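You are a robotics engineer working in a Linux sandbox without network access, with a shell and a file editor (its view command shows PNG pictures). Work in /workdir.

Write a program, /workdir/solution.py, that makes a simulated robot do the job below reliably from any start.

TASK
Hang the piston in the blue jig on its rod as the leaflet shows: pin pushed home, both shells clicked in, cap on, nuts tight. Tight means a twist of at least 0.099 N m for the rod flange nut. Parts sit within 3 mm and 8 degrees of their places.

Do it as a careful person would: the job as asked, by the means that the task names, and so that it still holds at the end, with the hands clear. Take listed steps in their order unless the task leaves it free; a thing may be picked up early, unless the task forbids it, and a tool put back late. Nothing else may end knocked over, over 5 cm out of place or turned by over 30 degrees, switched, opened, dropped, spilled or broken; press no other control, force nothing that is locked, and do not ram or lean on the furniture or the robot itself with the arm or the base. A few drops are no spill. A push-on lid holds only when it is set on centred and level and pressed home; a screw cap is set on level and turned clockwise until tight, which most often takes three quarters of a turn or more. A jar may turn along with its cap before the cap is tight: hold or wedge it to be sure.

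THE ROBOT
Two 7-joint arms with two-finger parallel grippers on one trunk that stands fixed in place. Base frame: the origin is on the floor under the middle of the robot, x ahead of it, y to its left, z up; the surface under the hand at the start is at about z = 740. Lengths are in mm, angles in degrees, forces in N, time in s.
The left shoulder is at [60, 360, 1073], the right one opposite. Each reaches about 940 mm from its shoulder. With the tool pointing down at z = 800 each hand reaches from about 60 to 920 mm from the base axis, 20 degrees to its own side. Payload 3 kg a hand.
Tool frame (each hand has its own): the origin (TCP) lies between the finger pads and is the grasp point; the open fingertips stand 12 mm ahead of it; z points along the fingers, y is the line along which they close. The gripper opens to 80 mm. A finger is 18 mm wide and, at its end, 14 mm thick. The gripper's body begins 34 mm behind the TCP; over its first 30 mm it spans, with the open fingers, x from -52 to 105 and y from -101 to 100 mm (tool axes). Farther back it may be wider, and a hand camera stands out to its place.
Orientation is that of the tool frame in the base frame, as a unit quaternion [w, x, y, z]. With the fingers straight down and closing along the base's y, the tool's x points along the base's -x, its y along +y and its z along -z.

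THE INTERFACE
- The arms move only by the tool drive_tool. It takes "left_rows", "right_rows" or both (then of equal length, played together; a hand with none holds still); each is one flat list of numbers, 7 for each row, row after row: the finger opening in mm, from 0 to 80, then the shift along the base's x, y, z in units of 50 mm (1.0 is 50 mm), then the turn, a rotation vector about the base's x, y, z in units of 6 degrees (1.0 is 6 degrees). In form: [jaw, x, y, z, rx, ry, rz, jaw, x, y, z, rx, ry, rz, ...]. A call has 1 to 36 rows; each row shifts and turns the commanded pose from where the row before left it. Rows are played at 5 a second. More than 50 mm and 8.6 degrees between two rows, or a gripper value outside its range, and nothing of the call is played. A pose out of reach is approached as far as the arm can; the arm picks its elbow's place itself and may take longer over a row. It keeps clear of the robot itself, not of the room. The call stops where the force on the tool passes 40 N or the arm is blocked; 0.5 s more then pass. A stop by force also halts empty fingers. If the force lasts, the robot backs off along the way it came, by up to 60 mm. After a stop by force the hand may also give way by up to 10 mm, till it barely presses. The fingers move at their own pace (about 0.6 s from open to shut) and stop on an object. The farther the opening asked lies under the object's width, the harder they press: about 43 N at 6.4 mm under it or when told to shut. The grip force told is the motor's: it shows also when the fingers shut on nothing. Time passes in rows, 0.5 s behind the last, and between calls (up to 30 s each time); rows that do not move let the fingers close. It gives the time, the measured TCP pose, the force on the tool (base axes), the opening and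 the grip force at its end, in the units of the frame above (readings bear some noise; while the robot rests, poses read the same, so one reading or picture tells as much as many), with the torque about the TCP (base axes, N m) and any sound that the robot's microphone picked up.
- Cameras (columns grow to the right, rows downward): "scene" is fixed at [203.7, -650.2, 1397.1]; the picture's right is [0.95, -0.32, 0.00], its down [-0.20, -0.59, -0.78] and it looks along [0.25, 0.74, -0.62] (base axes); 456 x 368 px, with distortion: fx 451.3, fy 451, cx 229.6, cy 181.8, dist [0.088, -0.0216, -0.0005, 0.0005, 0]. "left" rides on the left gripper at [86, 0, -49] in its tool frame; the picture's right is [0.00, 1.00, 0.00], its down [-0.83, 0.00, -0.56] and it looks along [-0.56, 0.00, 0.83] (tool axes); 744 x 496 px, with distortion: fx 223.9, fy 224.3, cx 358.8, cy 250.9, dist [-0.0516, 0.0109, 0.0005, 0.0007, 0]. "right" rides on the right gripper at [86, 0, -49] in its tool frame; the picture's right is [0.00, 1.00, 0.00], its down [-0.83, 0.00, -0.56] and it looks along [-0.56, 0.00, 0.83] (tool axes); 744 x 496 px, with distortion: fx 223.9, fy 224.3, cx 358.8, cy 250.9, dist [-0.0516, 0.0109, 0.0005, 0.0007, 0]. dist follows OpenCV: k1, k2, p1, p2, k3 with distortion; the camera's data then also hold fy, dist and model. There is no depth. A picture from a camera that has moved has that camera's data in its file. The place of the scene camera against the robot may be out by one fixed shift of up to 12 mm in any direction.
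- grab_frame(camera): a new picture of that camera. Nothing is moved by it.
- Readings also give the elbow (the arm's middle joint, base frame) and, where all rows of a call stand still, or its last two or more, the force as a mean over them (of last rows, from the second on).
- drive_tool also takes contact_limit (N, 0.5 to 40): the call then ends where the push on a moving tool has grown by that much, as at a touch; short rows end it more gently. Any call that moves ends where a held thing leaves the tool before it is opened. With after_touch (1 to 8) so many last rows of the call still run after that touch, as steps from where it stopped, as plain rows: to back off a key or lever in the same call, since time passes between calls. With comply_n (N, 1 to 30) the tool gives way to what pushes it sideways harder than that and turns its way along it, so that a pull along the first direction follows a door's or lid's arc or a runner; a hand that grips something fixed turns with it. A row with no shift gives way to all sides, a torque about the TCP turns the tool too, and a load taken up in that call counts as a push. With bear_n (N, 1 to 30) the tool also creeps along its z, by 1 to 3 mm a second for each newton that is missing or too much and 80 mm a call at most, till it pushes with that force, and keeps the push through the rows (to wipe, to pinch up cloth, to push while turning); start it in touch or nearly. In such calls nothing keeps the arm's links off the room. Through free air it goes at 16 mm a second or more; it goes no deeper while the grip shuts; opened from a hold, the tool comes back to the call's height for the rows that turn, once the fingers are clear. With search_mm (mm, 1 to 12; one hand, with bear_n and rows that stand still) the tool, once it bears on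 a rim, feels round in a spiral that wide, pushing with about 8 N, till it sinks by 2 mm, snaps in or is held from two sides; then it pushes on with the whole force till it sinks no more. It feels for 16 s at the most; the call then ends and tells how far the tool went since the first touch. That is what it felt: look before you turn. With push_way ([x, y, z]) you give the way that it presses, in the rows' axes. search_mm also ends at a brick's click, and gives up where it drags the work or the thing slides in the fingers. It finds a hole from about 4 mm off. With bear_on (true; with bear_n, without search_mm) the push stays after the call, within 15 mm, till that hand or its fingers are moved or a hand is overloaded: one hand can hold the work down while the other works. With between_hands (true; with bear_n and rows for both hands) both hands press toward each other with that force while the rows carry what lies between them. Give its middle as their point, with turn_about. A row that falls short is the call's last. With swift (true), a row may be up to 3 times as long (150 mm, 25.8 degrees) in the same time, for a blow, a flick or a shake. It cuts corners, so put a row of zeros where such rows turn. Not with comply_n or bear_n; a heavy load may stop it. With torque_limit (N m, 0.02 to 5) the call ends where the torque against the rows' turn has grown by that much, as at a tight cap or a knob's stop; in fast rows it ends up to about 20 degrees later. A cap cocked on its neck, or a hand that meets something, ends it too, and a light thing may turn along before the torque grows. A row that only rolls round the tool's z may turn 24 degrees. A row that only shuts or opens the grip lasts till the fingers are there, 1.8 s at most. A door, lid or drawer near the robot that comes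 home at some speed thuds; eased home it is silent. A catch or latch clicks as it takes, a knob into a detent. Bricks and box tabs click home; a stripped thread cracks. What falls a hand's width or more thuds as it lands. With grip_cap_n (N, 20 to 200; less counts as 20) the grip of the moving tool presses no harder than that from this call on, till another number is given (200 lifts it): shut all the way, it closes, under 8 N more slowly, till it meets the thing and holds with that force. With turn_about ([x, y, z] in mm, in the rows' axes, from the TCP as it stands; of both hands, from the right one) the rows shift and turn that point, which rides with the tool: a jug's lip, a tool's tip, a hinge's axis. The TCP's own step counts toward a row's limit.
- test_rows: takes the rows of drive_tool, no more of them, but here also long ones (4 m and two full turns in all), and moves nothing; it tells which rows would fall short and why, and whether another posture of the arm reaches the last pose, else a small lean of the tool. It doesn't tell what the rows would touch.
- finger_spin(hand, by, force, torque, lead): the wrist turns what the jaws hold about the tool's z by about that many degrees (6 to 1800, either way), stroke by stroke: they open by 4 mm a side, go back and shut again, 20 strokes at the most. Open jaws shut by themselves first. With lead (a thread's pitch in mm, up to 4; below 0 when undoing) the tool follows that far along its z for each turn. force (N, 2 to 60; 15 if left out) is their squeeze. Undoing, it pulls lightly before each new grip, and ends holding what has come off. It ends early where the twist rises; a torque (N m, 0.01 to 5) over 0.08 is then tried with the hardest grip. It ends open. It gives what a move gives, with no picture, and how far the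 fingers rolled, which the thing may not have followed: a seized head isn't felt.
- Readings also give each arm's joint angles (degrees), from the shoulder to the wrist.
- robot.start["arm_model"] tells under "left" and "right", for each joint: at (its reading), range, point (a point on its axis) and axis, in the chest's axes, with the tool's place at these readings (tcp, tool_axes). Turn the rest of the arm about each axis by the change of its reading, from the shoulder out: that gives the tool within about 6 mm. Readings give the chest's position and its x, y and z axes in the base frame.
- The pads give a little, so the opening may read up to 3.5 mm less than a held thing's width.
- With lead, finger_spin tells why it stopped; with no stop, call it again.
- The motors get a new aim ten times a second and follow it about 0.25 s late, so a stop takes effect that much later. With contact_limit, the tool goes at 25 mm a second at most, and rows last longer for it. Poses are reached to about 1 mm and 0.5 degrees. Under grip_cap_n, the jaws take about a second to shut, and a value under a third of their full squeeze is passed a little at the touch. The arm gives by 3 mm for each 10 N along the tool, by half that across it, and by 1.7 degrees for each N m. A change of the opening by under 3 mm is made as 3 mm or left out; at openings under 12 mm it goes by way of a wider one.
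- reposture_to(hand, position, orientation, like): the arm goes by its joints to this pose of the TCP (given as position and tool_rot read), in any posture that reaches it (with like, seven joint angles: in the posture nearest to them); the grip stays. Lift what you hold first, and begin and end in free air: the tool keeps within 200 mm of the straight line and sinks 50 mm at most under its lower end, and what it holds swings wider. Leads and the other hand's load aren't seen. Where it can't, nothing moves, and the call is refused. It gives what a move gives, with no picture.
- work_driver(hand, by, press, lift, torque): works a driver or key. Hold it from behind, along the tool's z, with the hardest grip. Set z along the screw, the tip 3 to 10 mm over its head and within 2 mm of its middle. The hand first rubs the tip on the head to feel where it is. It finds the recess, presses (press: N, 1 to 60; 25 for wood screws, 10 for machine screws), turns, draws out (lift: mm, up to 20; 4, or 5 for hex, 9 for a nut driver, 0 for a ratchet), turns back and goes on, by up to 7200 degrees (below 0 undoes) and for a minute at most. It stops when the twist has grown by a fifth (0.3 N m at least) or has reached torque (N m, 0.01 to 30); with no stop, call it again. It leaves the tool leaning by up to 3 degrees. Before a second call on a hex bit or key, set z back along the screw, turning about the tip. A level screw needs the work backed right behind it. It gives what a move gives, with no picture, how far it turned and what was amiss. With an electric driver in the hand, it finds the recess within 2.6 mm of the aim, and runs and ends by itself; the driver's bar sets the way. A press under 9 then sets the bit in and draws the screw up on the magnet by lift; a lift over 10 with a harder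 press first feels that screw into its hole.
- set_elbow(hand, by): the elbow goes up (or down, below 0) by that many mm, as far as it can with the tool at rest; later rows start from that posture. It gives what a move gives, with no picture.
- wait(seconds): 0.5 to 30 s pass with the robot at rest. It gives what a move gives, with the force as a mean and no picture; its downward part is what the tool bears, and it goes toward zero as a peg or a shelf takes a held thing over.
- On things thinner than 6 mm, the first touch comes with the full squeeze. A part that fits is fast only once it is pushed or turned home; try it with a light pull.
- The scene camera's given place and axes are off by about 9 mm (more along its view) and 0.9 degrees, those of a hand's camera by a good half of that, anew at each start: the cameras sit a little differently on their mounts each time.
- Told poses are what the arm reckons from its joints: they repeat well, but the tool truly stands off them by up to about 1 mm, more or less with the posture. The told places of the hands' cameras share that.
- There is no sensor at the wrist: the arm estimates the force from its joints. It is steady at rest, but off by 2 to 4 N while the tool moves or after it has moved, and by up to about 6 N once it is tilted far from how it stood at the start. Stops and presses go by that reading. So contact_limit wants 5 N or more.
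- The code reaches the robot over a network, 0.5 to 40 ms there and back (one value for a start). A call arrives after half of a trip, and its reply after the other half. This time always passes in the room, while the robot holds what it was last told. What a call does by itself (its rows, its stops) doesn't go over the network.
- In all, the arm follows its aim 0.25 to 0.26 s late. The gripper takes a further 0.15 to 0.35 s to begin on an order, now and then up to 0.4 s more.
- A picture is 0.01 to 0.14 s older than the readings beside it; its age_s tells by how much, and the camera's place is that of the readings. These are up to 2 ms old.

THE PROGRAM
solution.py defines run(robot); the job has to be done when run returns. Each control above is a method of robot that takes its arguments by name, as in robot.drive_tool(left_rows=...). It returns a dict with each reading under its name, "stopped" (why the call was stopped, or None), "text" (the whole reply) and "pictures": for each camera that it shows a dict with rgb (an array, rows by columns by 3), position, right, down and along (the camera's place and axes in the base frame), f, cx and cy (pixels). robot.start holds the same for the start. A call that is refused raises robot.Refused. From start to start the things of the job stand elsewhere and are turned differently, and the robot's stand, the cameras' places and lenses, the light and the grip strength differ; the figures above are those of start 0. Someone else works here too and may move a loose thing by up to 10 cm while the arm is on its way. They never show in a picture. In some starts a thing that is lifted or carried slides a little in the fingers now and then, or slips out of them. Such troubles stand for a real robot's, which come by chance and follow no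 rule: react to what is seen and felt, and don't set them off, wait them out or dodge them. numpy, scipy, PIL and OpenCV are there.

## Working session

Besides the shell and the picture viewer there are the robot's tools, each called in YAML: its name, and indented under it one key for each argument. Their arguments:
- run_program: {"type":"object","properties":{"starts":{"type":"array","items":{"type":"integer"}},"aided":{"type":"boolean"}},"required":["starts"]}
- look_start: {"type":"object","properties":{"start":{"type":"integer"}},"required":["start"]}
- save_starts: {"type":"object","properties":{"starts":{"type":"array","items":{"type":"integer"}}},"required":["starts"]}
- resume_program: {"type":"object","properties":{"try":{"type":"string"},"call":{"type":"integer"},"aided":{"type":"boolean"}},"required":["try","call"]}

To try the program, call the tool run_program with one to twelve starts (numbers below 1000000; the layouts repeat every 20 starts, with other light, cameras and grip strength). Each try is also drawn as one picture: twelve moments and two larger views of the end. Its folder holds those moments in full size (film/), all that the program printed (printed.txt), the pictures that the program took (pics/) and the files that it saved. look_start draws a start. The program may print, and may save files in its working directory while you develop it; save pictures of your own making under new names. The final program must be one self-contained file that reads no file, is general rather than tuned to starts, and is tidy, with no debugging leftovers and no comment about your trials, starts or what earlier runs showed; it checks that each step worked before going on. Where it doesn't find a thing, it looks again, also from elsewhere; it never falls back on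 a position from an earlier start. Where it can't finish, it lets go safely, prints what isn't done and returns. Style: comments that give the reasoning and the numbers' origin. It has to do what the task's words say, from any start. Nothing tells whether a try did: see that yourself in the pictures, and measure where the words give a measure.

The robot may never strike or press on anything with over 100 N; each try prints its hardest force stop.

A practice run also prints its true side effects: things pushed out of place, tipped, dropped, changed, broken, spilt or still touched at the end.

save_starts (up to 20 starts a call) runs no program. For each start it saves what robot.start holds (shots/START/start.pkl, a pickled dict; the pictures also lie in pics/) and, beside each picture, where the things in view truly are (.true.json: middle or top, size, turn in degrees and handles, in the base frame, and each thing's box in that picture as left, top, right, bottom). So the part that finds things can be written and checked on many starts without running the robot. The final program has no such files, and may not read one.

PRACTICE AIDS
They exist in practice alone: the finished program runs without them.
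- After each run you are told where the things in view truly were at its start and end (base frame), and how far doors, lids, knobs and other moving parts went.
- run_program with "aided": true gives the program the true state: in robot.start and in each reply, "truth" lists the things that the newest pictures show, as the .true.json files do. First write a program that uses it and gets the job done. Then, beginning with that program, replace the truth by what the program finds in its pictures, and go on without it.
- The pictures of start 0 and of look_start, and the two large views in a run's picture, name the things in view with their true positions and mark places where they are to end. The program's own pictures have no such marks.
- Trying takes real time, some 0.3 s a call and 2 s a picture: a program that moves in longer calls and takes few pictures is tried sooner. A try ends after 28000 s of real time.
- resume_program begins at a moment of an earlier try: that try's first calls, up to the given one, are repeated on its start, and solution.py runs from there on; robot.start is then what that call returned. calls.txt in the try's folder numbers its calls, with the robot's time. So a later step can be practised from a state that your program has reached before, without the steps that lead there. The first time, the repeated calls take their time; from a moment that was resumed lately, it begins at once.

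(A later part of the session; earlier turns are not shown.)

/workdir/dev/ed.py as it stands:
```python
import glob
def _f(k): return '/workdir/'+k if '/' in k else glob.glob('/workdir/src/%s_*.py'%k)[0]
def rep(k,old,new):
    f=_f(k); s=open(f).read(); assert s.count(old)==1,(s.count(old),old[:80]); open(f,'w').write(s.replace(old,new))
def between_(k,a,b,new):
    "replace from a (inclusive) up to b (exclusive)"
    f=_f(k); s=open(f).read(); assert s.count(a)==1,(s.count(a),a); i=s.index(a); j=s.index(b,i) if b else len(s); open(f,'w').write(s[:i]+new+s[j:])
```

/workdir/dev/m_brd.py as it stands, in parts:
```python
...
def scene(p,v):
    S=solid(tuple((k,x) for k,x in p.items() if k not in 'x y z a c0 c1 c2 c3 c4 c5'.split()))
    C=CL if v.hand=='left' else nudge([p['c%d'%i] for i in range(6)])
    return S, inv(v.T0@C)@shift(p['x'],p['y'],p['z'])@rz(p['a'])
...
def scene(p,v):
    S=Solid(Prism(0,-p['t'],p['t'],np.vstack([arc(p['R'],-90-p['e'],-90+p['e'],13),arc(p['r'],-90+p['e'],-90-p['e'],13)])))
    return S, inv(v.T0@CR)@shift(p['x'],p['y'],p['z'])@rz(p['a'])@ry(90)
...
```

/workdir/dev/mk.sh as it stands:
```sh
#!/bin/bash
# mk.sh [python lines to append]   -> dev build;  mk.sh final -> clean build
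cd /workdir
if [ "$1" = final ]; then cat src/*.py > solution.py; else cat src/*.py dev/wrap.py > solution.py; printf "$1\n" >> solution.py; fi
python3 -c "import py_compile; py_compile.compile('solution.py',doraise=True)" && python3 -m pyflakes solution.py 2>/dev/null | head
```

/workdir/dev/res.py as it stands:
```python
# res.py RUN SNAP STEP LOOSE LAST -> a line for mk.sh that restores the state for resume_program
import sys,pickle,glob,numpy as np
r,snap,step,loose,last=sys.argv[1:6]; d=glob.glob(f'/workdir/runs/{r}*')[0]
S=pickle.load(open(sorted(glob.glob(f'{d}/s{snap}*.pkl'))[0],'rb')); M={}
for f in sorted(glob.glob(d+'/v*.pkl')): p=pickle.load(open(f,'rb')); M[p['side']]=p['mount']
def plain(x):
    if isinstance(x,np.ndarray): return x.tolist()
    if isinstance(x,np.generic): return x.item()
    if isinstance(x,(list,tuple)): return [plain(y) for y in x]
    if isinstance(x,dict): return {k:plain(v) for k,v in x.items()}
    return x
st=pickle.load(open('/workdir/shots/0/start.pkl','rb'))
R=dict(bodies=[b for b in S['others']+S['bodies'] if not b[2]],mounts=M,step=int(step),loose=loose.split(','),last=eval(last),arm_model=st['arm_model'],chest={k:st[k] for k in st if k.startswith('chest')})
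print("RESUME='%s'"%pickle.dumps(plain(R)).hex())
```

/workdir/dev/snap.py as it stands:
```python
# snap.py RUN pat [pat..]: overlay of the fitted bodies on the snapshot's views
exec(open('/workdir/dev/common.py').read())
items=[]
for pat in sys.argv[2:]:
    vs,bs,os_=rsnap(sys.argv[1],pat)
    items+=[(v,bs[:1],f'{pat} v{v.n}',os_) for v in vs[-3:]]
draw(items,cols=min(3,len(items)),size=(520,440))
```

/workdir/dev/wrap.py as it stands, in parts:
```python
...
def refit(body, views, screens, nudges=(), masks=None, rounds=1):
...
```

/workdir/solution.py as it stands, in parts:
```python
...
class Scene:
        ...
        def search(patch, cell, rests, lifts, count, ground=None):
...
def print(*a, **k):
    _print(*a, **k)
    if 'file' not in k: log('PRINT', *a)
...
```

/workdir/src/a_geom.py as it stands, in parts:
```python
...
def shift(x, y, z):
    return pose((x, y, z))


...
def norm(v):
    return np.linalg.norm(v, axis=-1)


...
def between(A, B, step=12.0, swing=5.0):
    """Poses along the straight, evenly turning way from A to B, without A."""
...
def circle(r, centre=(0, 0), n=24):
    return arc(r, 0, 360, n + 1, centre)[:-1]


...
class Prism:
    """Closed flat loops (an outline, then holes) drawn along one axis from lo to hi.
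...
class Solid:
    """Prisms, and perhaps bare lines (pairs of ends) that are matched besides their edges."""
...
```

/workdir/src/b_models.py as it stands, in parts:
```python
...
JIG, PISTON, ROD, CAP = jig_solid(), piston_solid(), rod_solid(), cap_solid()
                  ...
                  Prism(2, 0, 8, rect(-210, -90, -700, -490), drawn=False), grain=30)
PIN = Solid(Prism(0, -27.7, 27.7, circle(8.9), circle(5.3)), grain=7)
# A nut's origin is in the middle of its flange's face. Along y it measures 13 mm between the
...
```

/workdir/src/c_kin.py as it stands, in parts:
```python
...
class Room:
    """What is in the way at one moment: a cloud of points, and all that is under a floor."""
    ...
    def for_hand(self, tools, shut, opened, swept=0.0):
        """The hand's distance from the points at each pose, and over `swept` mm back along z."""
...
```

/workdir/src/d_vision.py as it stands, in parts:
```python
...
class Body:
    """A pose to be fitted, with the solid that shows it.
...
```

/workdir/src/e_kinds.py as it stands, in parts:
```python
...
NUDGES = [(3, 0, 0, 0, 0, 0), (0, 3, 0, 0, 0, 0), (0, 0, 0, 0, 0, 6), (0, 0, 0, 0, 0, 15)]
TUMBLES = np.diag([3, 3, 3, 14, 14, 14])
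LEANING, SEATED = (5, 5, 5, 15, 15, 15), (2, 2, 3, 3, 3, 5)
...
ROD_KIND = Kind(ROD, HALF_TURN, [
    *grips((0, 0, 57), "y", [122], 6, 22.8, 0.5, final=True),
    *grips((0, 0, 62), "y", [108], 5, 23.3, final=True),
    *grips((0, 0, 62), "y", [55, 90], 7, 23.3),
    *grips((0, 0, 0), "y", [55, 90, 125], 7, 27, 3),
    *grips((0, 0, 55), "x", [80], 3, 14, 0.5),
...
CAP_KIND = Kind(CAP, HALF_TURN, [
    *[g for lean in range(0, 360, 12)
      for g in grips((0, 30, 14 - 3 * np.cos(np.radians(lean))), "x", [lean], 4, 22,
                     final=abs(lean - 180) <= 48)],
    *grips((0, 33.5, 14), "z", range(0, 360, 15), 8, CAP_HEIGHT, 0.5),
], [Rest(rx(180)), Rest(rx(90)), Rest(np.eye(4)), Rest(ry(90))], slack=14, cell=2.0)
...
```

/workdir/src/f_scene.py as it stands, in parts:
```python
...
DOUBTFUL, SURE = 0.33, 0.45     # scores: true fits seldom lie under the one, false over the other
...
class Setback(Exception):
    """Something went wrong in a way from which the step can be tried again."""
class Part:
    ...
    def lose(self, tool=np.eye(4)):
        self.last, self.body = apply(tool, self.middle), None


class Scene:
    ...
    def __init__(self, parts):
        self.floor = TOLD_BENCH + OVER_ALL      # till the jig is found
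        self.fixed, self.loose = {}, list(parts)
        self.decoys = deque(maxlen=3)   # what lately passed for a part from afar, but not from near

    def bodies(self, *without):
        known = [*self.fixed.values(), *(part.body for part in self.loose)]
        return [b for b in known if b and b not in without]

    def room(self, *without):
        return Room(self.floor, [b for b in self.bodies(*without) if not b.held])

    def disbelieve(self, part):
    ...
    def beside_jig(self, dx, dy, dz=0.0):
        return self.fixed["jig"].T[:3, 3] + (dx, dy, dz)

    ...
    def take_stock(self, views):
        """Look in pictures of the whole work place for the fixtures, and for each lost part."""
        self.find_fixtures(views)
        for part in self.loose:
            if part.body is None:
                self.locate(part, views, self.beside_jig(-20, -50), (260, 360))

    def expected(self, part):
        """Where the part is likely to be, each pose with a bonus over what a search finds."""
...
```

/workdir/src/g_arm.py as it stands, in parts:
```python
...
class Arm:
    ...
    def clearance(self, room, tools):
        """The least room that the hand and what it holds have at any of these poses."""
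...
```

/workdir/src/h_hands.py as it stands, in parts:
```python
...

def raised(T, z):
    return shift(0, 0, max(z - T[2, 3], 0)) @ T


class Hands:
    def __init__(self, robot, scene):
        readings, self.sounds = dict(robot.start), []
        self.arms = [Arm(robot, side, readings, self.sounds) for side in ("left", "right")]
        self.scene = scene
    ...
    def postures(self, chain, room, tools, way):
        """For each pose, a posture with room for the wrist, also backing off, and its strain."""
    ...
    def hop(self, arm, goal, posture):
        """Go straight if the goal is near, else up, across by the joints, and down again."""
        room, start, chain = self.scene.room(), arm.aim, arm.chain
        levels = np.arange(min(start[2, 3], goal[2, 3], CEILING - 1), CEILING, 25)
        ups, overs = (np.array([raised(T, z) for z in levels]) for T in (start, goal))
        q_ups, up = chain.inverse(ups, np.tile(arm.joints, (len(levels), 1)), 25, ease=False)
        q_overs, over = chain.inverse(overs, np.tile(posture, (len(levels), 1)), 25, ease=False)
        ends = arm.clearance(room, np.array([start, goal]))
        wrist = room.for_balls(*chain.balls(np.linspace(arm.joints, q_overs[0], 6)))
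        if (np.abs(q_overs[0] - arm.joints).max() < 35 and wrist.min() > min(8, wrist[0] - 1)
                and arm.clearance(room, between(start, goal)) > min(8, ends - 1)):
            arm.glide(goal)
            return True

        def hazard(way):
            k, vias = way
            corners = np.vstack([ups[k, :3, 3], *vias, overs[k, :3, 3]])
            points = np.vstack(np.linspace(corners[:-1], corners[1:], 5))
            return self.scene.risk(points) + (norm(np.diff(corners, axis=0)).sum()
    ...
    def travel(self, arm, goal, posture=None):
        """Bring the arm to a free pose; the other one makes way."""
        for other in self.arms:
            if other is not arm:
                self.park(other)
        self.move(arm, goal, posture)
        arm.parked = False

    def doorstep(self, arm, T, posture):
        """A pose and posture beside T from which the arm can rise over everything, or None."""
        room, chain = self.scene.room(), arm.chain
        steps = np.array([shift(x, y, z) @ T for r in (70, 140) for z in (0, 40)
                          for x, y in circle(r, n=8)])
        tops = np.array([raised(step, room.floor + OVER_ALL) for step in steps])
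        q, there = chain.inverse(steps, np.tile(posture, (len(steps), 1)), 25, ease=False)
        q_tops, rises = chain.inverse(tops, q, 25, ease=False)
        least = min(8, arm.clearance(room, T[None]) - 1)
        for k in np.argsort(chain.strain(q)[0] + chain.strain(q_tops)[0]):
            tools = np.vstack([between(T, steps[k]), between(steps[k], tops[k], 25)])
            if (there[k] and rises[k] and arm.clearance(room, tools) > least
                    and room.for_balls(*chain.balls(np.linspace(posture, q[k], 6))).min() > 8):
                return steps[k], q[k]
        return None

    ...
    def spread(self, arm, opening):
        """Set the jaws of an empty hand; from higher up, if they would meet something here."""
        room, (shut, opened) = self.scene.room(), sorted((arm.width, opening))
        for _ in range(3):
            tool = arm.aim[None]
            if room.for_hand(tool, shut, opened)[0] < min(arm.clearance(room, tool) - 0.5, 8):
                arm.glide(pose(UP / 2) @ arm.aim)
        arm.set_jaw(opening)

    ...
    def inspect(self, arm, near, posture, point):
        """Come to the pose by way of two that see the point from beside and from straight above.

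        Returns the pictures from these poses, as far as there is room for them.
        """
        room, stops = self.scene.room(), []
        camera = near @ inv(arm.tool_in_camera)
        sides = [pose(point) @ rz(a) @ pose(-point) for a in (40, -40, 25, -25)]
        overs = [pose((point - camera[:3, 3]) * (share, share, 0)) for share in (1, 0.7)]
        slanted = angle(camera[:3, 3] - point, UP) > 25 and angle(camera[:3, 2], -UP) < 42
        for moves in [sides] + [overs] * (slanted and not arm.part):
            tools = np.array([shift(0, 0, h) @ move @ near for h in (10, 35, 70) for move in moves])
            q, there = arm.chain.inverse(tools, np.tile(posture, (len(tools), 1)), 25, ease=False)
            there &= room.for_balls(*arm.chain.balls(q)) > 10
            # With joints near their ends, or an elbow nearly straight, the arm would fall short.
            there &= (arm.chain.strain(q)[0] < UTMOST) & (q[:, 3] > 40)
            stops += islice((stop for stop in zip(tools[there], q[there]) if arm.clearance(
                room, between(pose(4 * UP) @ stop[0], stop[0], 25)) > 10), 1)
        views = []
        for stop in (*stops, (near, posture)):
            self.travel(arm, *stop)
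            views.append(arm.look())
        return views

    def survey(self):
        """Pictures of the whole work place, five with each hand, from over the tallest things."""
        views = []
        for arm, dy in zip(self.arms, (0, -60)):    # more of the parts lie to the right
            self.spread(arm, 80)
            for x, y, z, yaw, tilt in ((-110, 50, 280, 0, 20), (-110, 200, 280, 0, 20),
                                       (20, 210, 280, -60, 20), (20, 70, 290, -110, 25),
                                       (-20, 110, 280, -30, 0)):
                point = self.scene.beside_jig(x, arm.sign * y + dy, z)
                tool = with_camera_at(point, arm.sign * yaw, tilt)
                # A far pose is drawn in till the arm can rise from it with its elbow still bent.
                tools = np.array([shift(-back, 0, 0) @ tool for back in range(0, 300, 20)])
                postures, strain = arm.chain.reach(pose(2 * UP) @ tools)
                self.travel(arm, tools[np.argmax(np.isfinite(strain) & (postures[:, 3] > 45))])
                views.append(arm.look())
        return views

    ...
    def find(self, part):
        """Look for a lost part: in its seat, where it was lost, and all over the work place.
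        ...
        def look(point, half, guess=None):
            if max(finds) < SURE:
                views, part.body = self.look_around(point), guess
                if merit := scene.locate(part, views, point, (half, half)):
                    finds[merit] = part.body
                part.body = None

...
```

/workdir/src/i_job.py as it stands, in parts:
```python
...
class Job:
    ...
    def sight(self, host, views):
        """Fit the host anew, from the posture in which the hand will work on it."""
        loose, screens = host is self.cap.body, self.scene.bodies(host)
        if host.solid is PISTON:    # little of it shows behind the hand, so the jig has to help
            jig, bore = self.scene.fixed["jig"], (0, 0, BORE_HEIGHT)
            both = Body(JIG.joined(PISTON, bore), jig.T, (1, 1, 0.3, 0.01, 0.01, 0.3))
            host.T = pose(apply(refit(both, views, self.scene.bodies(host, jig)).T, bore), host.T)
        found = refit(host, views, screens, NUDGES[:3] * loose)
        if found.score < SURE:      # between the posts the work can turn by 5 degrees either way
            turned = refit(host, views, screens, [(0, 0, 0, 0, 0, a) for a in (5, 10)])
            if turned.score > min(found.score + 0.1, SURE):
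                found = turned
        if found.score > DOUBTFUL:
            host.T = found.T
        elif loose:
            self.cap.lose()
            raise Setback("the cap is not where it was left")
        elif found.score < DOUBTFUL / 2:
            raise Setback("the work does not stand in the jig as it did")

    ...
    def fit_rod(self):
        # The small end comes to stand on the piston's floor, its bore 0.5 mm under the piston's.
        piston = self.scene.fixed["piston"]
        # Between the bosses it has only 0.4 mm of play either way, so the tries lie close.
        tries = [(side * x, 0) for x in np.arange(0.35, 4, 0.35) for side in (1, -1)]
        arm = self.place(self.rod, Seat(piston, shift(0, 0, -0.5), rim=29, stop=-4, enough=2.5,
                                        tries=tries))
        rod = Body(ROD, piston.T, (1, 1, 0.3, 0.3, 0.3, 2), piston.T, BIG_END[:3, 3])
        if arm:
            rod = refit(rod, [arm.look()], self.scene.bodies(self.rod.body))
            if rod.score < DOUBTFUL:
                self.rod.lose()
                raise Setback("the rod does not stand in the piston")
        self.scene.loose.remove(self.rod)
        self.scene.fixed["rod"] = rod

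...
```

```bash
cd /workdir && rm -rf dev/src_bak9 && cp -r src dev/src_bak9 && sed -n 1,45p src/a_geom.py && python3 - <<'EOF'
exec(open('/workdir/dev/ed.py').read())
rep('b','''PIN = Solid(Prism(0, -27.7''','''# A rod or cap that has fallen over the jig may have come to stand or hang anywhere in this space.
OVER_JIG = Solid(Prism(2, 60, 235, circle(75, n=16), drawn=False), grain=10)
PIN = Solid(Prism(0, -27.7''')
rep('e','''TUMBLES = np.diag''','''ASIDE = [(2, 0, 0, 0, 0, 0), (0, 2, 0, 0, 0, 0)]    # about as far as the arm's postures disagree
TUMBLES = np.diag''')
rep('f','''        self.decoys = deque(maxlen=3)   # what lately passed for a part from afar, but not from near
''','''        self.decoys = deque(maxlen=3)   # what lately passed for a part from afar, but not from near
        self.unseen = []
''')
rep('f','''        return Room(self.floor, [b for b in self.bodies(*without) if not b.held])
''','''        return Room(self.floor, [b for b in self.bodies(*without) if not b.held] + self.unseen)

    @contextmanager
    def minding(self, part):
        """Keep the hands out of the space over the jig, if that is where a large part was lost."""
        if part.kind in (ROD_KIND, CAP_KIND) and part.last is not None:
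            off = part.last - self.beside_jig(0, 0)
            if norm(off[:2]) < 100 and off[2] > 60:
                self.unseen = [Body(OVER_JIG, self.fixed["jig"].T)]
        try:
            yield
        finally:
            self.unseen = []
''')
rep('h','''            if part.body is None:
                self.find(part)
''','''            if part.body is None:
                with self.scene.minding(part):
                    self.find(part)
''')
rep('h','''def raised(T, z):
    return shift(0, 0, max(z - T[2, 3], 0)) @ T
''','''def raised(T, z):
    return shift(0, 0, max(z - T[2, 3], 0)) @ T


def wanted(clearance):
    """The room asked of a short move: 8 mm, or nearly what there is at its ends."""
    return np.clip(clearance - 1, 0, 8)
''')
rep('h','''wrist.min() > min(8, wrist[0] - 1)
                and arm.clearance(room, between(start, goal)) > min(8, ends - 1)):''','''wrist.min() > wanted(wrist[0])
                and arm.clearance(room, between(start, goal)) > wanted(ends)):''')
rep('h','''        least = min(8, arm.clearance(room, T[None]) - 1)
''','''        least = wanted(arm.clearance(room, T[None]))
''')
rep('h','''< min(arm.clearance(room, tool) - 0.5, 8):''','''<= wanted(arm.clearance(room, tool) + 0.5):''')
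rep('h','''        views = []
        for arm, dy in zip(self.arms, (0, -60)): ''','''        views, room = [], self.scene.room()
        for arm, dy in zip(self.arms, (0, -60)): ''')
rep('h','''                self.travel(arm, tools[np.argmax(np.isfinite(strain) & (postures[:, 3] > 45))])
''','''                free = np.isfinite(strain) & (room.for_hand(tools, 80, 80) > 5)
                self.travel(arm, tools[np.argmax(free & (postures[:, 3] > 45))])
''')
rep('i','''        if arm:
            rod = refit(rod, [arm.look()], self.scene.bodies(self.rod.body))
            if rod.score < DOUBTFUL:
                self.rod.lose()
                raise Setback("the rod does not stand in the piston")
''','''        screens = self.scene.bodies(self.rod.body)
        if arm and refit(rod, [arm.look()], screens, ASIDE, rounds=2).score < DOUBTFUL:
            self.rod.lose()
            raise Setback("the rod does not stand in the piston")
''')
rep('i','''            turned = refit(host, views, screens, [(0, 0, 0, 0, 0, a) for a in (5, 10)])
''','''            nudges = [(0, 0, 0, 0, 0, a) for a in (5, 10)] + ASIDE * (host.solid is not PISTON)
            turned = refit(host, views, screens, nudges, rounds=2)
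''')
EOF
grep -n "wanted" src/*.py
```

```text
"""Hang the piston that stands in the blue jig on its connecting rod.

The leaflet's order: rod into the piston, pin in from the robot's side, copper shell into the
rod, silver shell into the cap, cap onto the studs, two flange nuts.

Everything is found with the hand cameras, by matching the edges of small solid models. A part
that does not lie in a way from which it can be fitted, as at the start or after a slip, is
turned over on the bench till it does. Lengths are in mm, angles in degrees, forces in N.
"""

from collections import deque, namedtuple
from copy import copy
from functools import cached_property, partial
from itertools import islice, product

import cv2
import numpy as np
from scipy import ndimage
from scipy.spatial import cKDTree
from scipy.spatial.transform import Rotation

# ---------------------------------------------------------------------------------------------
# Poses, as 4 x 4 matrices
# ---------------------------------------------------------------------------------------------


def turn(vector):
    return Rotation.from_rotvec(np.radians(np.asarray(vector, float))).as_matrix()


def turn_of(T):
    return np.degrees(Rotation.from_matrix(T[..., :3, :3]).as_rotvec())


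def pose(p=(0, 0, 0), R=np.eye(3)):
    T = np.eye(4)
    T[:3, :3], T[:3, 3] = R[:3, :3], p
    return T


def shift(x, y, z):
    return pose((x, y, z))


def rx(a):
src/d_vision.py:375:    wanted = -doubled(unit(view.pixels(apply(to_camera, P + 0.1 * along)) - view.pixels(X)))
src/d_vision.py:379:    merit = (view.sample(view.pixels(X - shifts[:, None]), edges) * wanted).sum((1, 2))
src/h_hands.py:31:def wanted(clearance):
src/h_hands.py:140:        if (np.abs(q_overs[0] - arm.joints).max() < 35 and wrist.min() > wanted(wrist[0])
src/h_hands.py:141:                and arm.clearance(room, between(start, goal)) > wanted(ends)):
src/h_hands.py:203:        least = wanted(arm.clearance(room, T[None]))
src/h_hands.py:234:            if room.for_hand(tool, shut, opened)[0] <= wanted(arm.clearance(room, tool) + 0.5):
```

```bash
cd /workdir && sed -i 's/wanted(/room_asked(/g' src/h_hands.py && python3 - <<'EOF'
exec(open('/workdir/dev/ed.py').read())
rep('h','room_asked(arm.clearance(room, tool) + 0.5):','room_asked(arm.clearance(room, tool)):')
rep('a','from copy import copy\n','from contextlib import contextmanager\nfrom copy import copy\n')
EOF
awk 'length>100' src/*.py; python3 dev/unused.py; cat dev/m2.sh; dev/mk.sh "TRIES=6;STEPS=1\n$(python3 dev/res.py 042_start78 013_loc_second 2 'rod,cap,pin,copper shell,silver shell,first nut,second nut' "{'rod':(580,205,990)}")"; tail -c 300 solution.py | cut -c1-100; sed -n 82,92p runs/043_start78/log.txt | cut -c1-220; tail -30 runs/043_start78/calls.txt | head -5; head -70 runs/043_start78/calls.txt | tail -18
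```

```text
never read: ['_', '__init__']
undefined: set()
#!/bin/bash
# m2.sh LISTA LISTB [seed] [slip]
cd /workdir; export OMP_NUM_THREADS=1
python3 dev/mock.py "$1" ${3:-1} ${4:-0} > /tmp/m0.txt 2>&1 &
python3 dev/mock.py "$2" ${3:-1} ${4:-0} > /tmp/m1.txt 2>&1; wait
cat /tmp/m0.txt /tmp/m1.txt | sed 's/Setback: //g; s/there is //g; s/| 1x Not done.*/FAILED/' | cut -c1-${W:-200}
74696f6e945d942847bfb999999999999a478000000000000000474090c40000000000658c0a63686573742061786573945d
 #63 t211 r drive [645.2, 51.4, 887.0] w 22.4 F [0.3, 0.6, -5.3] J [47, 36, -6, 107, -121, 45, -30]    
 #64 t212 r drive{'contact_limit': 8.0} [645.2, 51.5, 877.5] w 22.4 F [0.7, 2.0, -3.8] J [47, 38, -6, 106, -121, 45, -30]    
 #65 t217 r drive{'contact_limit': 6} [644.7, 51.5, 865.7] w 22.4 F [0.2, 1.9, -4.4] J [47, 39, -6, 106, -122, 46, -29]    
 #66 t219 r drive{'contact_limit': 8.0} [645.1, 51.1, 843.1] w 22.4 F [-0.8, -0.5, -0.3] J [47, 42, -6, 104, -123, 47, -27]    
 #67 t221 r drive [645.0, 51.1, 843.1] w 30.4 F [-1.7, 0.9, -1.1] J [47, 42, -6, 105, -123, 47, -27]    
 #68 t222 r drive [602.1, 50.2, 855.1] w 30.4 F [-0.7, 2.1, -1.3] J [50, 36, -5, 112, -121, 50, -26]    
 view 13
 refit rod  score 0.32 moved [-0.9, 0.4, -0.0] [-0.1, -0.0, 1.1] at [649.0, 51.7, 851.4] TRUE-est [1.0, -0.7, -0.4] tilt 0 yaw 0.0
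PRINT Setback: the rod does not stand in the piston
=== fit_rod
 LOOK_AROUND
141 241.1 s reposture_to
142 242.1 s drive_tool
143 242.8 s drive_tool
144 243.9 s drive_tool
145 244.6 s drive_tool
53 98.8 s drive_tool
54 100.3 s drive_tool
55 101.2 s drive_tool
56 104.2 s drive_tool
57 105.2 s reposture_to
58 105.2 s grab_frame
59 105.2 s grab_frame
60 106.8 s drive_tool
61 107.6 s drive_tool
62 109.3 s reposture_to
63 111.0 s reposture_to
64 112.7 s reposture_to
65 114.4 s reposture_to
66 114.4 s grab_frame
67 116.3 s reposture_to
68 116.4 s grab_frame
69 118.7 s reposture_to
70 120.6 s reposture_to
```

```bash
cd /workdir && sed -n 122,130p runs/043_start78/calls.txt; dev/mk.sh "TRIES=6;STEPS=2\n$(python3 dev/res.py 043_start78 012_refit_piston 2 'rod,cap,pin,copper shell,silver shell,first nut,second nut' "{'rod':(650,51,851)}")"; python3 - <<'EOF'
import pickle,re
s=open('/workdir/solution.py').read()
R=pickle.loads(bytes.fromhex(re.search(r"RESUME='(\w+)'",s).group(1)))
print([(b[0],[round(x[3]) for x in b[1][:3]]) for b in R['bodies']])
EOF
```

```text
122 211.4 s drive_tool
123 212.5 s drive_tool
124 216.7 s drive_tool
125 219.2 s drive_tool
126 221.0 s drive_tool
127 221.9 s drive_tool
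128 221.9 s grab_frame
129 225.2 s drive_tool
130 226.5 s drive_tool
[('jig', [650, 51, 740]), ('leaflet', [817, 19, 740]), ('neighbour', [645, 50, 740]), ('tray', [681, -376, 740]), ('board', [702, -154, 740]), ('cap', [747, 239, 768]), ('pin', [704, -115, 757]), ('copper shell', [528, 48, 749]), ('silver shell', [757, 117, 749]), ('first nut', [533, -41, 740]), ('second nut', [546, 4, 740]), ('?', [650, 51, 783]), ('piston', [650, 51, 783])]
```

```bash
cd /workdir && dev/mk.sh "TRIES=6;STEPS=2\n$(python3 dev/res.py 043_start78 010_loc_rod 2 'rod,cap,pin,copper shell,silver shell,first nut,second nut' "{'rod':(650,51,851)}")"; python3 - <<'EOF'
import pickle,re
s=open('/workdir/solution.py').read()
R=pickle.loads(bytes.fromhex(re.search(r"RESUME='(\w+)'",s).group(1)))
print([(b[0],[round(x[3]) for x in b[1][:3]]) for b in R['bodies']])
EOF
```

```text
[('jig', [650, 51, 740]), ('piston', [650, 51, 783]), ('leaflet', [817, 19, 740]), ('neighbour', [645, 50, 740]), ('tray', [681, -376, 740]), ('board', [702, -154, 740]), ('cap', [747, 239, 768]), ('pin', [704, -115, 757]), ('copper shell', [528, 48, 749]), ('silver shell', [757, 117, 749]), ('first nut', [533, -41, 740]), ('second nut', [546, 4, 740]), ('rod', [410, 208, 751])]
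```

resume_program:
  try: "043_start78"
  call: 127
  aided: true

```text
start 78: the program ran to its end; ended at 595 s after 208 calls; force stops 0; side effects: none; picture: runs/044_start78/film.png
truly, at the start (base frame, mm): short connecting rod middle [583.0, 198.0, 751.0], turned -167.0 degrees; short wrist pin middle [703.0, -117.0, 757.0], turned -92.0 degrees; rod cap middle [748.0, 237.0, 754.0], turned 24.0 degrees; copper bearing shell middle [530.0, 58.0, 749.0], turned 98.0 degrees; silver bearing shell middle [760.0, 127.0, 749.0], turned 101.0 degrees; rod flange nut middle [546.0, 3.0, 746.0], turned 82.0 degrees; rod flange nut middle [532.0, -42.0, 746.0], turned 2.0 degrees; shell board middle [701.0, -157.0, 751.0], turned 178.0 degrees; new piston middle [650.0, 50.0, 779.0], turned -180.0 degrees; scrap tray middle [680.0, -380.0, 755.0], turned -90.0 degrees; leaflet middle [916.0, 8.0, 873.0], turned -94.0 degrees
truly, at the end (base frame, mm): short connecting rod middle [651.0, 50.0, 851.0], turned -179.0 degrees; short wrist pin middle [651.0, 50.0, 783.0], turned -90.0 degrees; rod cap middle [748.0, 237.0, 754.0], turned 24.0 degrees; copper bearing shell middle [530.0, 58.0, 749.0], turned 98.0 degrees; silver bearing shell middle [760.0, 127.0, 749.0], turned 101.0 degrees; rod flange nut middle [546.0, 3.0, 746.0], turned 82.0 degrees; rod flange nut middle [532.0, -42.0, 746.0], turned 2.0 degrees; hex key middle [500.0, -785.0, 788.0], turned -90.0 degrees; pump cover middle [500.0, -645.0, 755.0], turned -90.0 degrees; key block middle [500.0, -785.0, 760.0], turned -90.0 degrees; wear plate middle [500.0, -495.0, 743.0], turned -90.0 degrees; cover screw middle [612.0, -710.0, 766.0], turned -90.0 degrees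; cover screw middle [612.0, -780.0, 766.0], turned -90.0 degrees; gear block middle [640.0, -745.0, 755.0], turned -90.0 degrees; new gear middle [665.0, -717.0, 783.0], turned -90.0 degrees; new gear middle [665.0, -773.0, 783.0], turned -90.0 degrees
Setback: the rod slipped out of the fingers
Done: pin home, both shells clicked in, cap on, both nuts tight.
calls 206 views 35 time 595 cpu 110
```

```bash
cd /workdir && grep -E 'refit|PRINT|===|locate|LOOK|SURVEY|PICK|PUT|HOP|view' runs/044_start78/log.txt | cut -c1-170 | head -60; head -24 runs/044_start78/log.txt | cut -c1-150
```

```text
=== fit_rod
 LOOK_AROUND
  view 1
  view 2
  view 3
 locate rod half (150, 150): NONE TRUE-est [-97.0, 211.0, -31.3] tilt 90 yaw -10.0 (cpu 14s)
 LOOK_AROUND
  view 4
  view 5
  view 6
 locate rod half (150, 150): NONE TRUE-est [-97.0, 211.0, 1.0] tilt 90 yaw -10.0 (cpu 12s)
 SURVEY
  view 7
  view 8
  view 9
  view 10
  view 11
  view 12
  view 13
  view 14
  view 15
  view 16
 locate rod half (260, 360): [552.2, 263.2, 751.0] up [-1.0, 0.0, 0.0] score 0.61  TRUE-est [0.8, -1.2, -0.0] tilt 90 yaw -10.0 (cpu 16s)
 LOOK_AROUND
  view 17
  view 18
  view 19
 locate rod half (60, 60): [552.5, 263.6, 751.1] up [-1.0, 0.0, -0.0] score 0.67  TRUE-est [0.5, -1.6, -0.1] tilt 90 yaw -10.0 (cpu 5s)
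  view 20
  view 21
  locate rod half (25, 25): [552.7, 263.7, 751.1] up [-1.0, 0.0, 0.0] score 0.64  TRUE-est [0.3, -1.7, -0.1] tilt 90 yaw -10.0 (cpu 4s)
 PICK rod left grip 2 open 41 cost 12.2 [548.3, 264.0, 755.8] tilt 18 yaw 177
PRINT Setback: the rod slipped out of the fingers
=== fit_rod
 LOOK_AROUND
  view 22
  view 23
  view 24
 locate rod half (150, 150): [554.8, 264.0, 751.0] up [-1.0, -0.0, -0.0] score 0.69  TRUE-est [1.2, -1.0, -0.0] tilt 90 yaw -11.0 (cpu 6s)
  view 25
  view 26
  locate rod half (25, 25): [555.0, 264.2, 751.0] up [-1.0, 0.0, 0.0] score 0.63  TRUE-est [1.0, -1.2, -0.0] tilt 90 yaw -11.0 (cpu 5s)
 PICK rod left grip 2 open 41 cost 15.2 [550.6, 264.5, 755.8] tilt 18 yaw 176
 view 27
 view 28
 refit rod held score 0.47 moved [0.6, -0.1, 0.2] [0.1, 0.0, -0.4] at [651.9, 52.2, 893.4] TRUE-est [-0.9, -2.2, 1.6] tilt 0 yaw -179.0
 refit rod  score 0.63 moved [0.7, 0.5, -0.0] [-0.0, 0.0, -0.0] at [650.9, 51.8, 808.5] TRUE-est [0.1, -1.8, 86.5] tilt 0 yaw -179.0
 refit piston  score 0.63 moved [0.1, 0.1, -0.0] [-0.0, 0.0, 0.0] at [651.0, 51.9, 779.0] TRUE-est [-1.0, -1.9, 0.0] tilt 0 yaw -180.0
 view 29
 refit rod  score 0.59 moved [0.3, 0.7, 0.0] [0.0, -0.1, -0.0] at [651.3, 52.6, 851.5] TRUE-est [-0.3, -1.6, -0.5] tilt 0 yaw -180.0
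=== fit_pin
  view 30
  view 31
  locate pin half (25, 25): [704.7, -114.0, 757.0] up [-0.0, 0.0, 1.0] score 0.33  TRUE-est [-1.7, -3.0, 0.0] tilt 90 yaw -92.0 (cpu 7s)
 PICK pin left grip 0 open 42 cost 13.2 [674.7, -112.9, 765.0] tilt 27 yaw -2
 view 32
 view 33
 refit pin held score 0.45 moved [0.0, -0.1, -0.1] [0.0, -0.1, 0.0] at [581.8, 51.7, 783.4] TRUE-est [-0.8, -0.7, 0.6] tilt 90 yaw -89.0
 refit rod  score 0.65 moved [0.1, 0.2, -0.1] [0.0, -0.0, -0.0] at [650.3, 51.5, 808.4] TRUE-est [0.7, -0.5, 42.6] tilt 0 yaw -180.0
 refit piston  score 0.34 moved [0.0, 0.0, -0.0] [0.0, 0.0, -0.0] at [650.4, 51.5, 778.9] TRUE-est [-0.4, -1.5, 0.1] tilt 0 yaw -180.0
=== fit_rod
 LOOK_AROUND
  #1 t226 r drive [601.6, 50.9, 1031.2] w 30.0 F [-1.5, 0.2, 1.0] J [49, 16, -5, 117, -110, 43, -46]    
  #2 t227 r repos [525.9, -126.6, 1031.2] w 30.0 F [-0.1, 1.6, 0.3] J [46, -3, -5, 139, -81, 59, -28]    
  #3 t229 r repos [488.6, -214.3, 1029.9] w 30.0 F [-2.2, 2.0, 1.0] J [43, -12, -7, 146, -68, 65, -22]    
  #4 t230 r repos [451.0, -304.6, 1030.9] w 30.0 F [-1.3, 0.7, 1.1] J [32, -20, -5, 151, -55, 68, -21]    
  #5 t231 r repos [413.3, -392.5, 1030.3] w 30.0 F [-1.4, 2.0, 0.4] J [22, -29, -10, 155, -45, 69, -21]    
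  #6 t232 r repos [375.0, -481.8, 1029.9] w 30.0 F [-2.0, 1.8, 0.3] J [8, -35, -17, 157, -38, 67, -26]    
  #7 t233 r repos [300.4, -659.9, 1030.3] w 30.0 F [-0.3, 0.1, -2.7] J [-14, -32, -37, 151, -22, 58, -34]    
  #8 t235 r drive [300.1, -660.0, 990.4] w 30.0 F [-1.8, 0.9, -0.8] J [-13, -28, -39, 154, -22, 50, -34]    
  #9 t237 l repos [369.1, 507.6, 994.3] w 79.9 F [-0.4, -0.4, -0.3] J [-6, -32, -19, 161, -18, 52, -9]    
  #10 t238 l repos [438.5, 354.7, 998.3] w 79.9 F [-0.2, 0.0, -0.8] J [8, -23, -4, 153, -12, 52, 14]    
  #11 t240 l repos [506.8, 203.2, 1002.1] w 79.9 F [-0.1, -0.2, -1.3] J [15, -6, 6, 135, -6, 54, 26]    
  #12 t241 l repos [575.5, 51.0, 1006.3] w 79.9 F [0.8, 0.7, -0.4] J [20, 15, 11, 108, 0, 62, 31]    
  view 1
  #14 t243 l drive [576.0, 51.8, 1031.0] w 79.9 F [0.0, 0.3, -1.7] J [20, 14, 11, 106, 0, 65, 31]    
  #15 t244 l repos [652.0, 58.1, 1030.7] w 79.9 F [0.4, -0.8, -0.4] J [34, 22, -14, 98, 34, 63, 79]    
  #16 t245 l drive [651.5, 58.6, 1017.8] w 79.9 F [0.5, -1.2, 0.3] J [34, 22, -14, 99, 35, 62, 78]    
  view 2
  #18 t248 l repos [651.3, 51.5, 1018.3] w 79.9 F [-0.4, -1.1, 0.0] J [29, 31, -4, 80, 7, 81, 18]    
  #19 t250 l repos [651.2, 44.9, 1017.8] w 79.9 F [0.2, -1.1, 1.0] J [28, 38, 8, 70, -21, 92, -37]    
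  view 3
 locate rod half (150, 150): NONE TRUE-est [-97.0, 211.0, -31.3] tilt 90 yaw -10.0 (cpu 14s)
 LOOK_AROUND
```

```bash
cd /workdir && grep -B3 'view 29' runs/044_start78/log.txt | cut -c1-120; n=$(grep -B1 'view 29' runs/044_start78/log.txt | head -1 | sed 's/.*#\([0-9]*\).*/\1/'); echo $n; sed -n "$((n+127)),$((n+131))p" runs/044_start78/calls.txt; ls runs/044_start78/s02*; dev/mk.sh "TRIES=6;STEPS=2\n$(python3 dev/res.py 044_start78 026_loc_rod 2 'rod,cap,pin,copper shell,silver shell,first nut,second nut' "{'rod':(650,51,851)}")"
```

```text
 #161 t520 l drive{'contact_limit': 8.0} [646.2, 52.2, 842.0] w 22.4 F [-1.8, 2.4, 1.0] J [36, 35, -2, 117, -136, 50, -1
 #162 t522 l drive [646.3, 52.2, 842.0] w 30.4 F [-1.6, 2.6, -1.7] J [36, 35, -2, 117, -136, 50, -19]    
 #163 t523 l drive [602.8, 51.8, 853.8] w 30.4 F [-1.2, 1.7, -2.3] J [39, 29, -2, 125, -134, 53, -19]    
 view 29
163
290 519.6 s drive_tool
291 521.6 s drive_tool
292 522.7 s drive_tool
293 522.7 s grab_frame
294 525.3 s drive_tool
runs/044_start78/s021_loc_rod.pkl
runs/044_start78/s024_loc_rod.pkl
runs/044_start78/s026_loc_rod.pkl
runs/044_start78/s028_refit_piston.pkl
runs/044_start78/s028_refit_rod.pkl
runs/044_start78/s028_refit_rod_held.pkl
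runs/044_start78/s029_refit_rod.pkl
```

resume_program:
  try: "044_start78"
  call: 292
  aided: true

```text
start 78: the program ran to its end; ended at 632 s after 60 calls; force stops 0; side effects: none; picture: runs/045_start78/film.png
truly, at the start (base frame, mm): short connecting rod middle [583.0, 198.0, 751.0], turned -167.0 degrees; short wrist pin middle [703.0, -117.0, 757.0], turned -92.0 degrees; rod cap middle [748.0, 237.0, 754.0], turned 24.0 degrees; copper bearing shell middle [530.0, 58.0, 749.0], turned 98.0 degrees; silver bearing shell middle [760.0, 127.0, 749.0], turned 101.0 degrees; rod flange nut middle [546.0, 3.0, 746.0], turned 82.0 degrees; rod flange nut middle [532.0, -42.0, 746.0], turned 2.0 degrees; shell board middle [701.0, -157.0, 751.0], turned 178.0 degrees; new piston middle [650.0, 50.0, 779.0], turned -180.0 degrees; scrap tray middle [680.0, -380.0, 755.0], turned -90.0 degrees; leaflet middle [916.0, 8.0, 873.0], turned -94.0 degrees
truly, at the end (base frame, mm): short connecting rod middle [651.0, 50.0, 851.0], turned 180.0 degrees; short wrist pin middle [651.0, 50.0, 783.0], turned -89.0 degrees; rod cap middle [748.0, 237.0, 754.0], turned 24.0 degrees; copper bearing shell middle [530.0, 58.0, 749.0], turned 98.0 degrees; silver bearing shell middle [760.0, 127.0, 749.0], turned 101.0 degrees; rod flange nut middle [546.0, 3.0, 746.0], turned 82.0 degrees; rod flange nut middle [532.0, -42.0, 746.0], turned 2.0 degrees; hex key middle [500.0, -785.0, 788.0], turned -90.0 degrees; pump cover middle [500.0, -645.0, 755.0], turned -90.0 degrees; key block middle [500.0, -785.0, 760.0], turned -90.0 degrees; wear plate middle [500.0, -495.0, 743.0], turned -90.0 degrees; cover screw middle [612.0, -710.0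, 766.0], turned -90.0 degrees; cover screw middle [612.0, -780.0, 766.0], turned -90.0 degrees; gear block middle [640.0, -745.0, 755.0], turned -90.0 degrees; new gear middle [665.0, -717.0, 783.0], turned -90.0 degrees; new gear middle [665.0, -773.0, 783.0], turned -90.0 degrees
Done: pin home, both shells clicked in, cap on, both nuts tight.
calls 58 views 9 time 632 cpu 33
```

```bash
cd /workdir && grep -E 'refit|PRINT|===|locate|LOOK|SURVEY|PICK|PUT|HOP' runs/045_start78/log.txt | cut -c1-170 | head -20; (timeout 560 dev/m2.sh "range(0,10)" "range(10,20)" 1 0)
```

```text
=== fit_rod
 LOOK_AROUND
 locate rod half (150, 150): [649.6, 51.0, 850.3] up [-0.0, 0.0, 1.0] score 0.54  TRUE-est [-0.6, -2.0, 0.7] tilt 0 yaw -179.0 (cpu 13s)
=== fit_pin
  locate pin half (25, 25): [705.1, -114.6, 757.0] up [-0.0, -0.0, 1.0] score 0.39  TRUE-est [-2.1, -2.4, 0.0] tilt 90 yaw -92.0 (cpu 8s)
 PICK pin left grip 0 open 42 cost 13.0 [675.2, -113.5, 765.0] tilt 27 yaw -2
 refit pin held score 0.16 moved [0.2, -0.0, 0.1] [0.0, 0.5, 0.0] at [581.0, 50.4, 783.8] TRUE-est [-3.0, -1.4, -0.8] tilt 90 yaw -90.0
 refit rod  score 0.63 moved [0.1, -0.2, 0.0] [0.0, -0.0, -0.0] at [650.2, 51.2, 808.5] TRUE-est [-1.2, -2.2, 42.5] tilt 0 yaw -179.0
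 refit piston  score 0.21 moved [0.0, -0.0, 0.0] [0.0, 0.0, 0.1] at [650.3, 51.2, 779.0] TRUE-est [-0.3, -1.2, -0.0] tilt 0 yaw -180.0
 refit piston  score 0.24 moved [0.0, -0.0, -0.1] [0.0, -0.0, -10.1] at [650.3, 51.1, 778.9] TRUE-est [-0.3, -1.1, 0.1] tilt 0 yaw -180.0
 refit rod  score 0.65 moved [0.1, -0.4, -0.1] [0.0, -0.0, -0.1] at [650.3, 51.0, 808.4] TRUE-est [0.7, -1.0, 42.6] tilt 0 yaw 179.0
 refit piston  score 0.45 moved [0.0, 0.0, -0.1] [-0.0, -0.0, 0.1] at [650.3, 51.0, 778.8] TRUE-est [-0.3, -1.0, 0.2] tilt 0 yaw 180.0
 refit piston  score 0.45 moved [0.0, 0.0, -0.1] [-0.0, -0.0, 0.1] at [650.3, 51.0, 778.8] TRUE-est [-0.3, -1.0, 0.2] tilt 0 yaw 180.0
=== stand_back
PRINT Done: pin home, both shells clicked in, cap on, both nuts tight.
PRINT calls 58 views 9 time 632 cpu 33
0 calls 391 38s rr pr pr cr cr cr cr sr sr sr cr cr fl sl worst 1.4 | 
1 calls 345 31s rl* pr cl cl sl* sl cl cl fl sr worst 1.0 | 
2 calls 369 34s rr rr pl cl cl sl sl cr* cl fl sl worst 1.5 | 
3 calls 369 35s rr pl cr cr sr sl cl cl fr fr sr* worst 1.2 | 
4 calls 370 30s rl pr cr cr cr sr* sr cr cl fr sl worst 1.1 | 
5 calls 380 37s rr pr pr cr* cr sr sl cl cl fr sl* sl worst 1.3 | 
6 calls 350 29s rl* pr cr cr sr sr sl cl cl fl sl worst 1.2 | 
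7 calls 382 35s rr pr pr cr cr cr cl* sl* sl cl cl fl sl worst 1.5 | 
8 calls 385 52s (early) (early) fl rr pr cr cr cl sl sl sl cl cl fl sl worst 1.5 | 
9 calls 384 34s rr* rl pr cr cr cr sl* sl cr cr fr sr worst 1.3 | 
10 calls 371 31s rl rl pl cl cl sr sl cl cl fl sr worst 1.2 | 
11 calls 380 52s (early) (early) cr* rr pr cr cr cr sr sr sr cr cr fr sr worst 1.2 | 
12 calls 375 33s rr pr cr cr cr sr sr sr cr cr fr sr worst 1.4 | 
13 calls 369 36s rr pr cr cr cr sr sl cl cl fr sr worst 1.4 | 
14 calls 417 54s (early) (early) DRAG rr pl cl cl cl cl sl* sr sr cr cr fr sr worst 1.7 | 
15 calls 355 30s rl pr pr cr cr sr sr cr cl fl sr worst 1.1 | 
16 calls 367 37s rr pr cr cl cr* sr sr cr cr fl sl worst 1.9 | 
17 calls 391 43s (early) (early) cr rr pr pr cr* cr sr sl cl cl fl sl* sl worst 1.0 | 
18 calls 376 37s rr pr cr cr cr sl* sl sl cl cl fl sl worst 1.3 | 
19 calls 371 32s rr pr pr cr cr sr sl cl cl fl sl sl worst 1.3 | 
```

```bash
cd /workdir && grep -n -A14 'PICK pin' runs/045_start78/log.txt | cut -c1-170 | tail -8;  grep 'slid' runs/045_start78/log.txt; ls runs/045_start78/s0*; python3 dev/snap.py 045_start78 007_refit_pin 007_refit_piston
```

```text
40- #32 t587 l repos [652.7, -108.4, 926.7] w 16.5 F [-0.7, 1.1, -2.5] J [48, 37, -10, 94, -22, 30, 57]    
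41- #33 t588 l repos [584.5, -94.5, 927.0] w 16.5 F [-0.5, 0.4, -2.5] J [36, 34, 11, 92, -32, 56, 82]    
42- #34 t589 l repos [529.0, -53.0, 926.5] w 16.5 F [-0.6, 0.0, -1.9] J [27, 33, 27, 96, -42, 76, 107]    
43- #35 t591 l repos [561.5, 21.3, 926.8] w 16.5 F [0.8, -1.0, -3.4] J [20, 28, 24, 105, -43, 69, 103]    
44- #36 t593 l drive [561.9, 20.9, 801.7] w 16.5 F [-0.7, 1.1, -1.6] J [23, 41, 20, 103, -51, 60, 111]    
45- view 6
46- #38 t594 l drive [550.1, 47.5, 791.1] w 16.5 F [0.0, 0.2, -2.9] J [19, 33, 17, 120, -76, 36, 96]    
47- view 7
 slid? 0.35 [-4.2, -0.1, 5.7] -1.0
runs/045_start78/s003_loc_rod.pkl
runs/045_start78/s005_loc_pin.pkl
runs/045_start78/s007_refit_pin_held.pkl
runs/045_start78/s007_refit_piston.pkl
runs/045_start78/s007_refit_rod.pkl
runs/045_start78/s009_refit_piston.pkl
runs/045_start78/s009_refit_rod.pkl
```

View /workdir/dev/v.png

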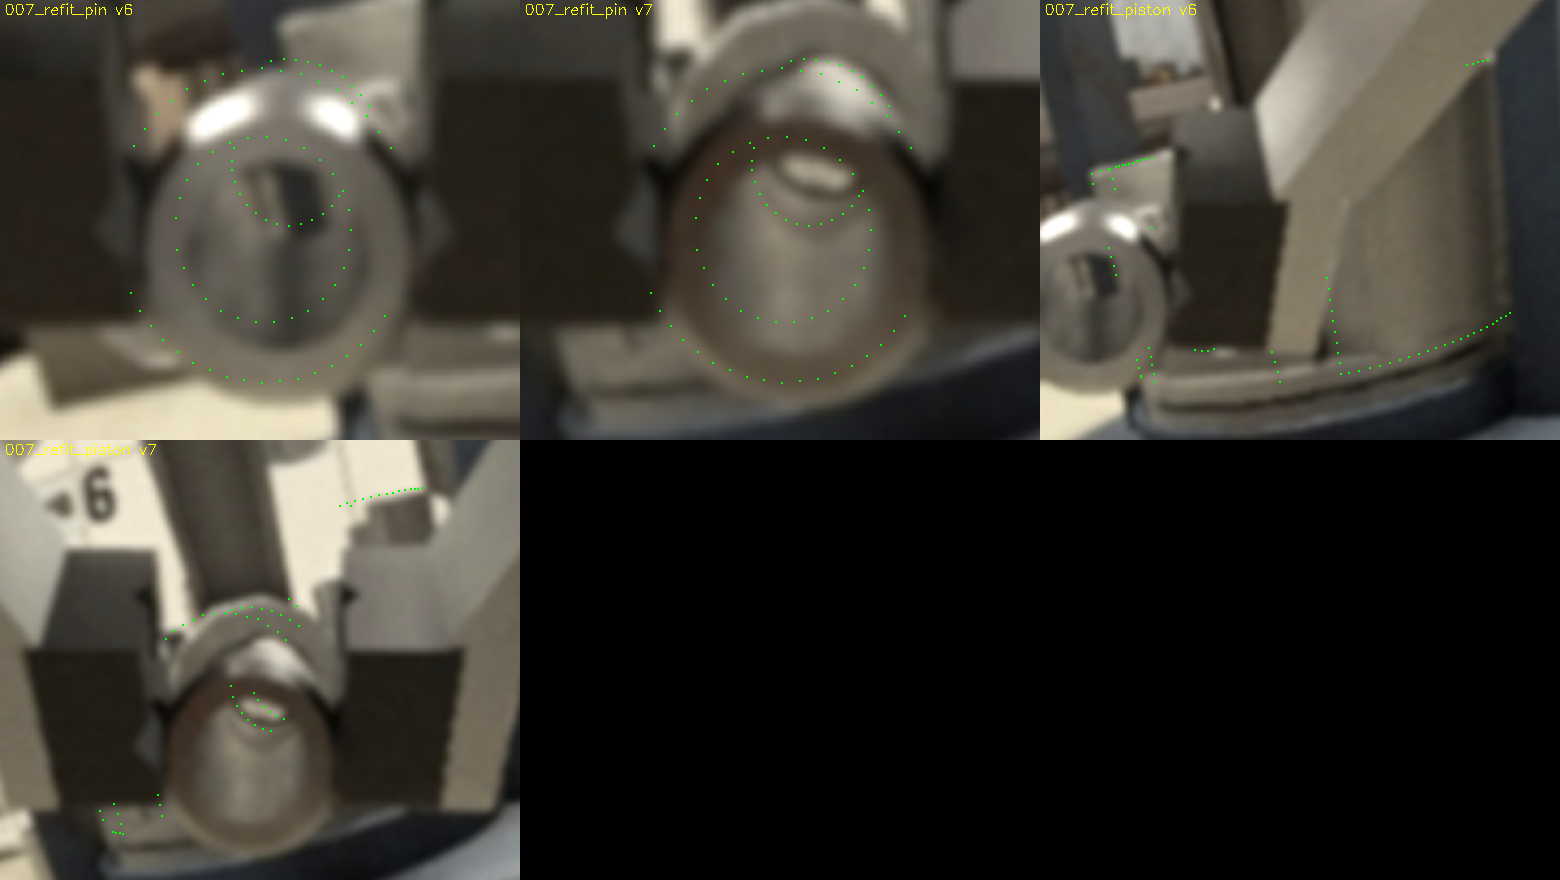

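```bash
cd /workdir && grep -n "slip" dev/mock.py | head; (W=230 timeout 570 dev/m2.sh "range(0,6)" "range(10,16)" 3 0.15)
```

```text
1:# mock.py STARTS [seed] [slip prob]: planning only, perfect vision, kinematic robot
47:            part,a.part,a.aim=a.part,None,a.tool; part.lose(a.tool); setarm(a,G,q,0); S['grip']=0; raise Setback('slip '+part.name)
159:    msgs=[l for l in out.getvalue().splitlines() if 'slip' not in l]; cnt={m:msgs.count(m) for m in msgs}
0 calls 615 57s rr pr pr cr cr sl sl sr sl cl cl cl cl fl fl fl fl fl fl fl fl sl worst 1.6 | 
1 calls 328 26s rl* pr cl cl sr sr cr cr fr sr* worst 1.0 | 
2 calls 518 52s rr rr pl cl* cl cl sl sr sr sr sr sr cl cl cl cl fl sl worst 1.5 | 
3 calls 548 63s rr pl cl cl cl cl cl sl sl sl cl cl cl cl fr fr sr* sr* sr* sr worst 1.2 | 
4 calls 429 35s rl pr cr cr cr sr sr sr sr cr cl cl cr fr sl worst 1.3 | 
5 calls 406 40s (early) (early) sl* rr pr pr cr cr cr sr sl cl cl fr sr worst 1.2 | 
10 calls 389 37s rl rl pl cl cl cl sr sl cl cl fl fl sr worst 1.2 | 
11 calls 409 56s (early) (early) cr* rr rr rr pr pr cr cr sr sr sr cr cr fr sr worst 1.3 | 
12 calls 387 35s rl pr cr cr sr* sr sr cr cl fr sr worst 1.3 | 
13 calls 479 47s rr pl cr cr cr sr sr* sr sr sr sl cl cl cl cr fr sr worst 1.6 | 
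14 calls 392 45s (early) (early) DRAG rr pl cl cl cl sl sr sr cr cr fr sr worst 1.5 | 
15 calls 440 45s rl DRAG rl rl pr pr cr cr cr sr sr cr cl fl sr sr worst 1.6 | 
```

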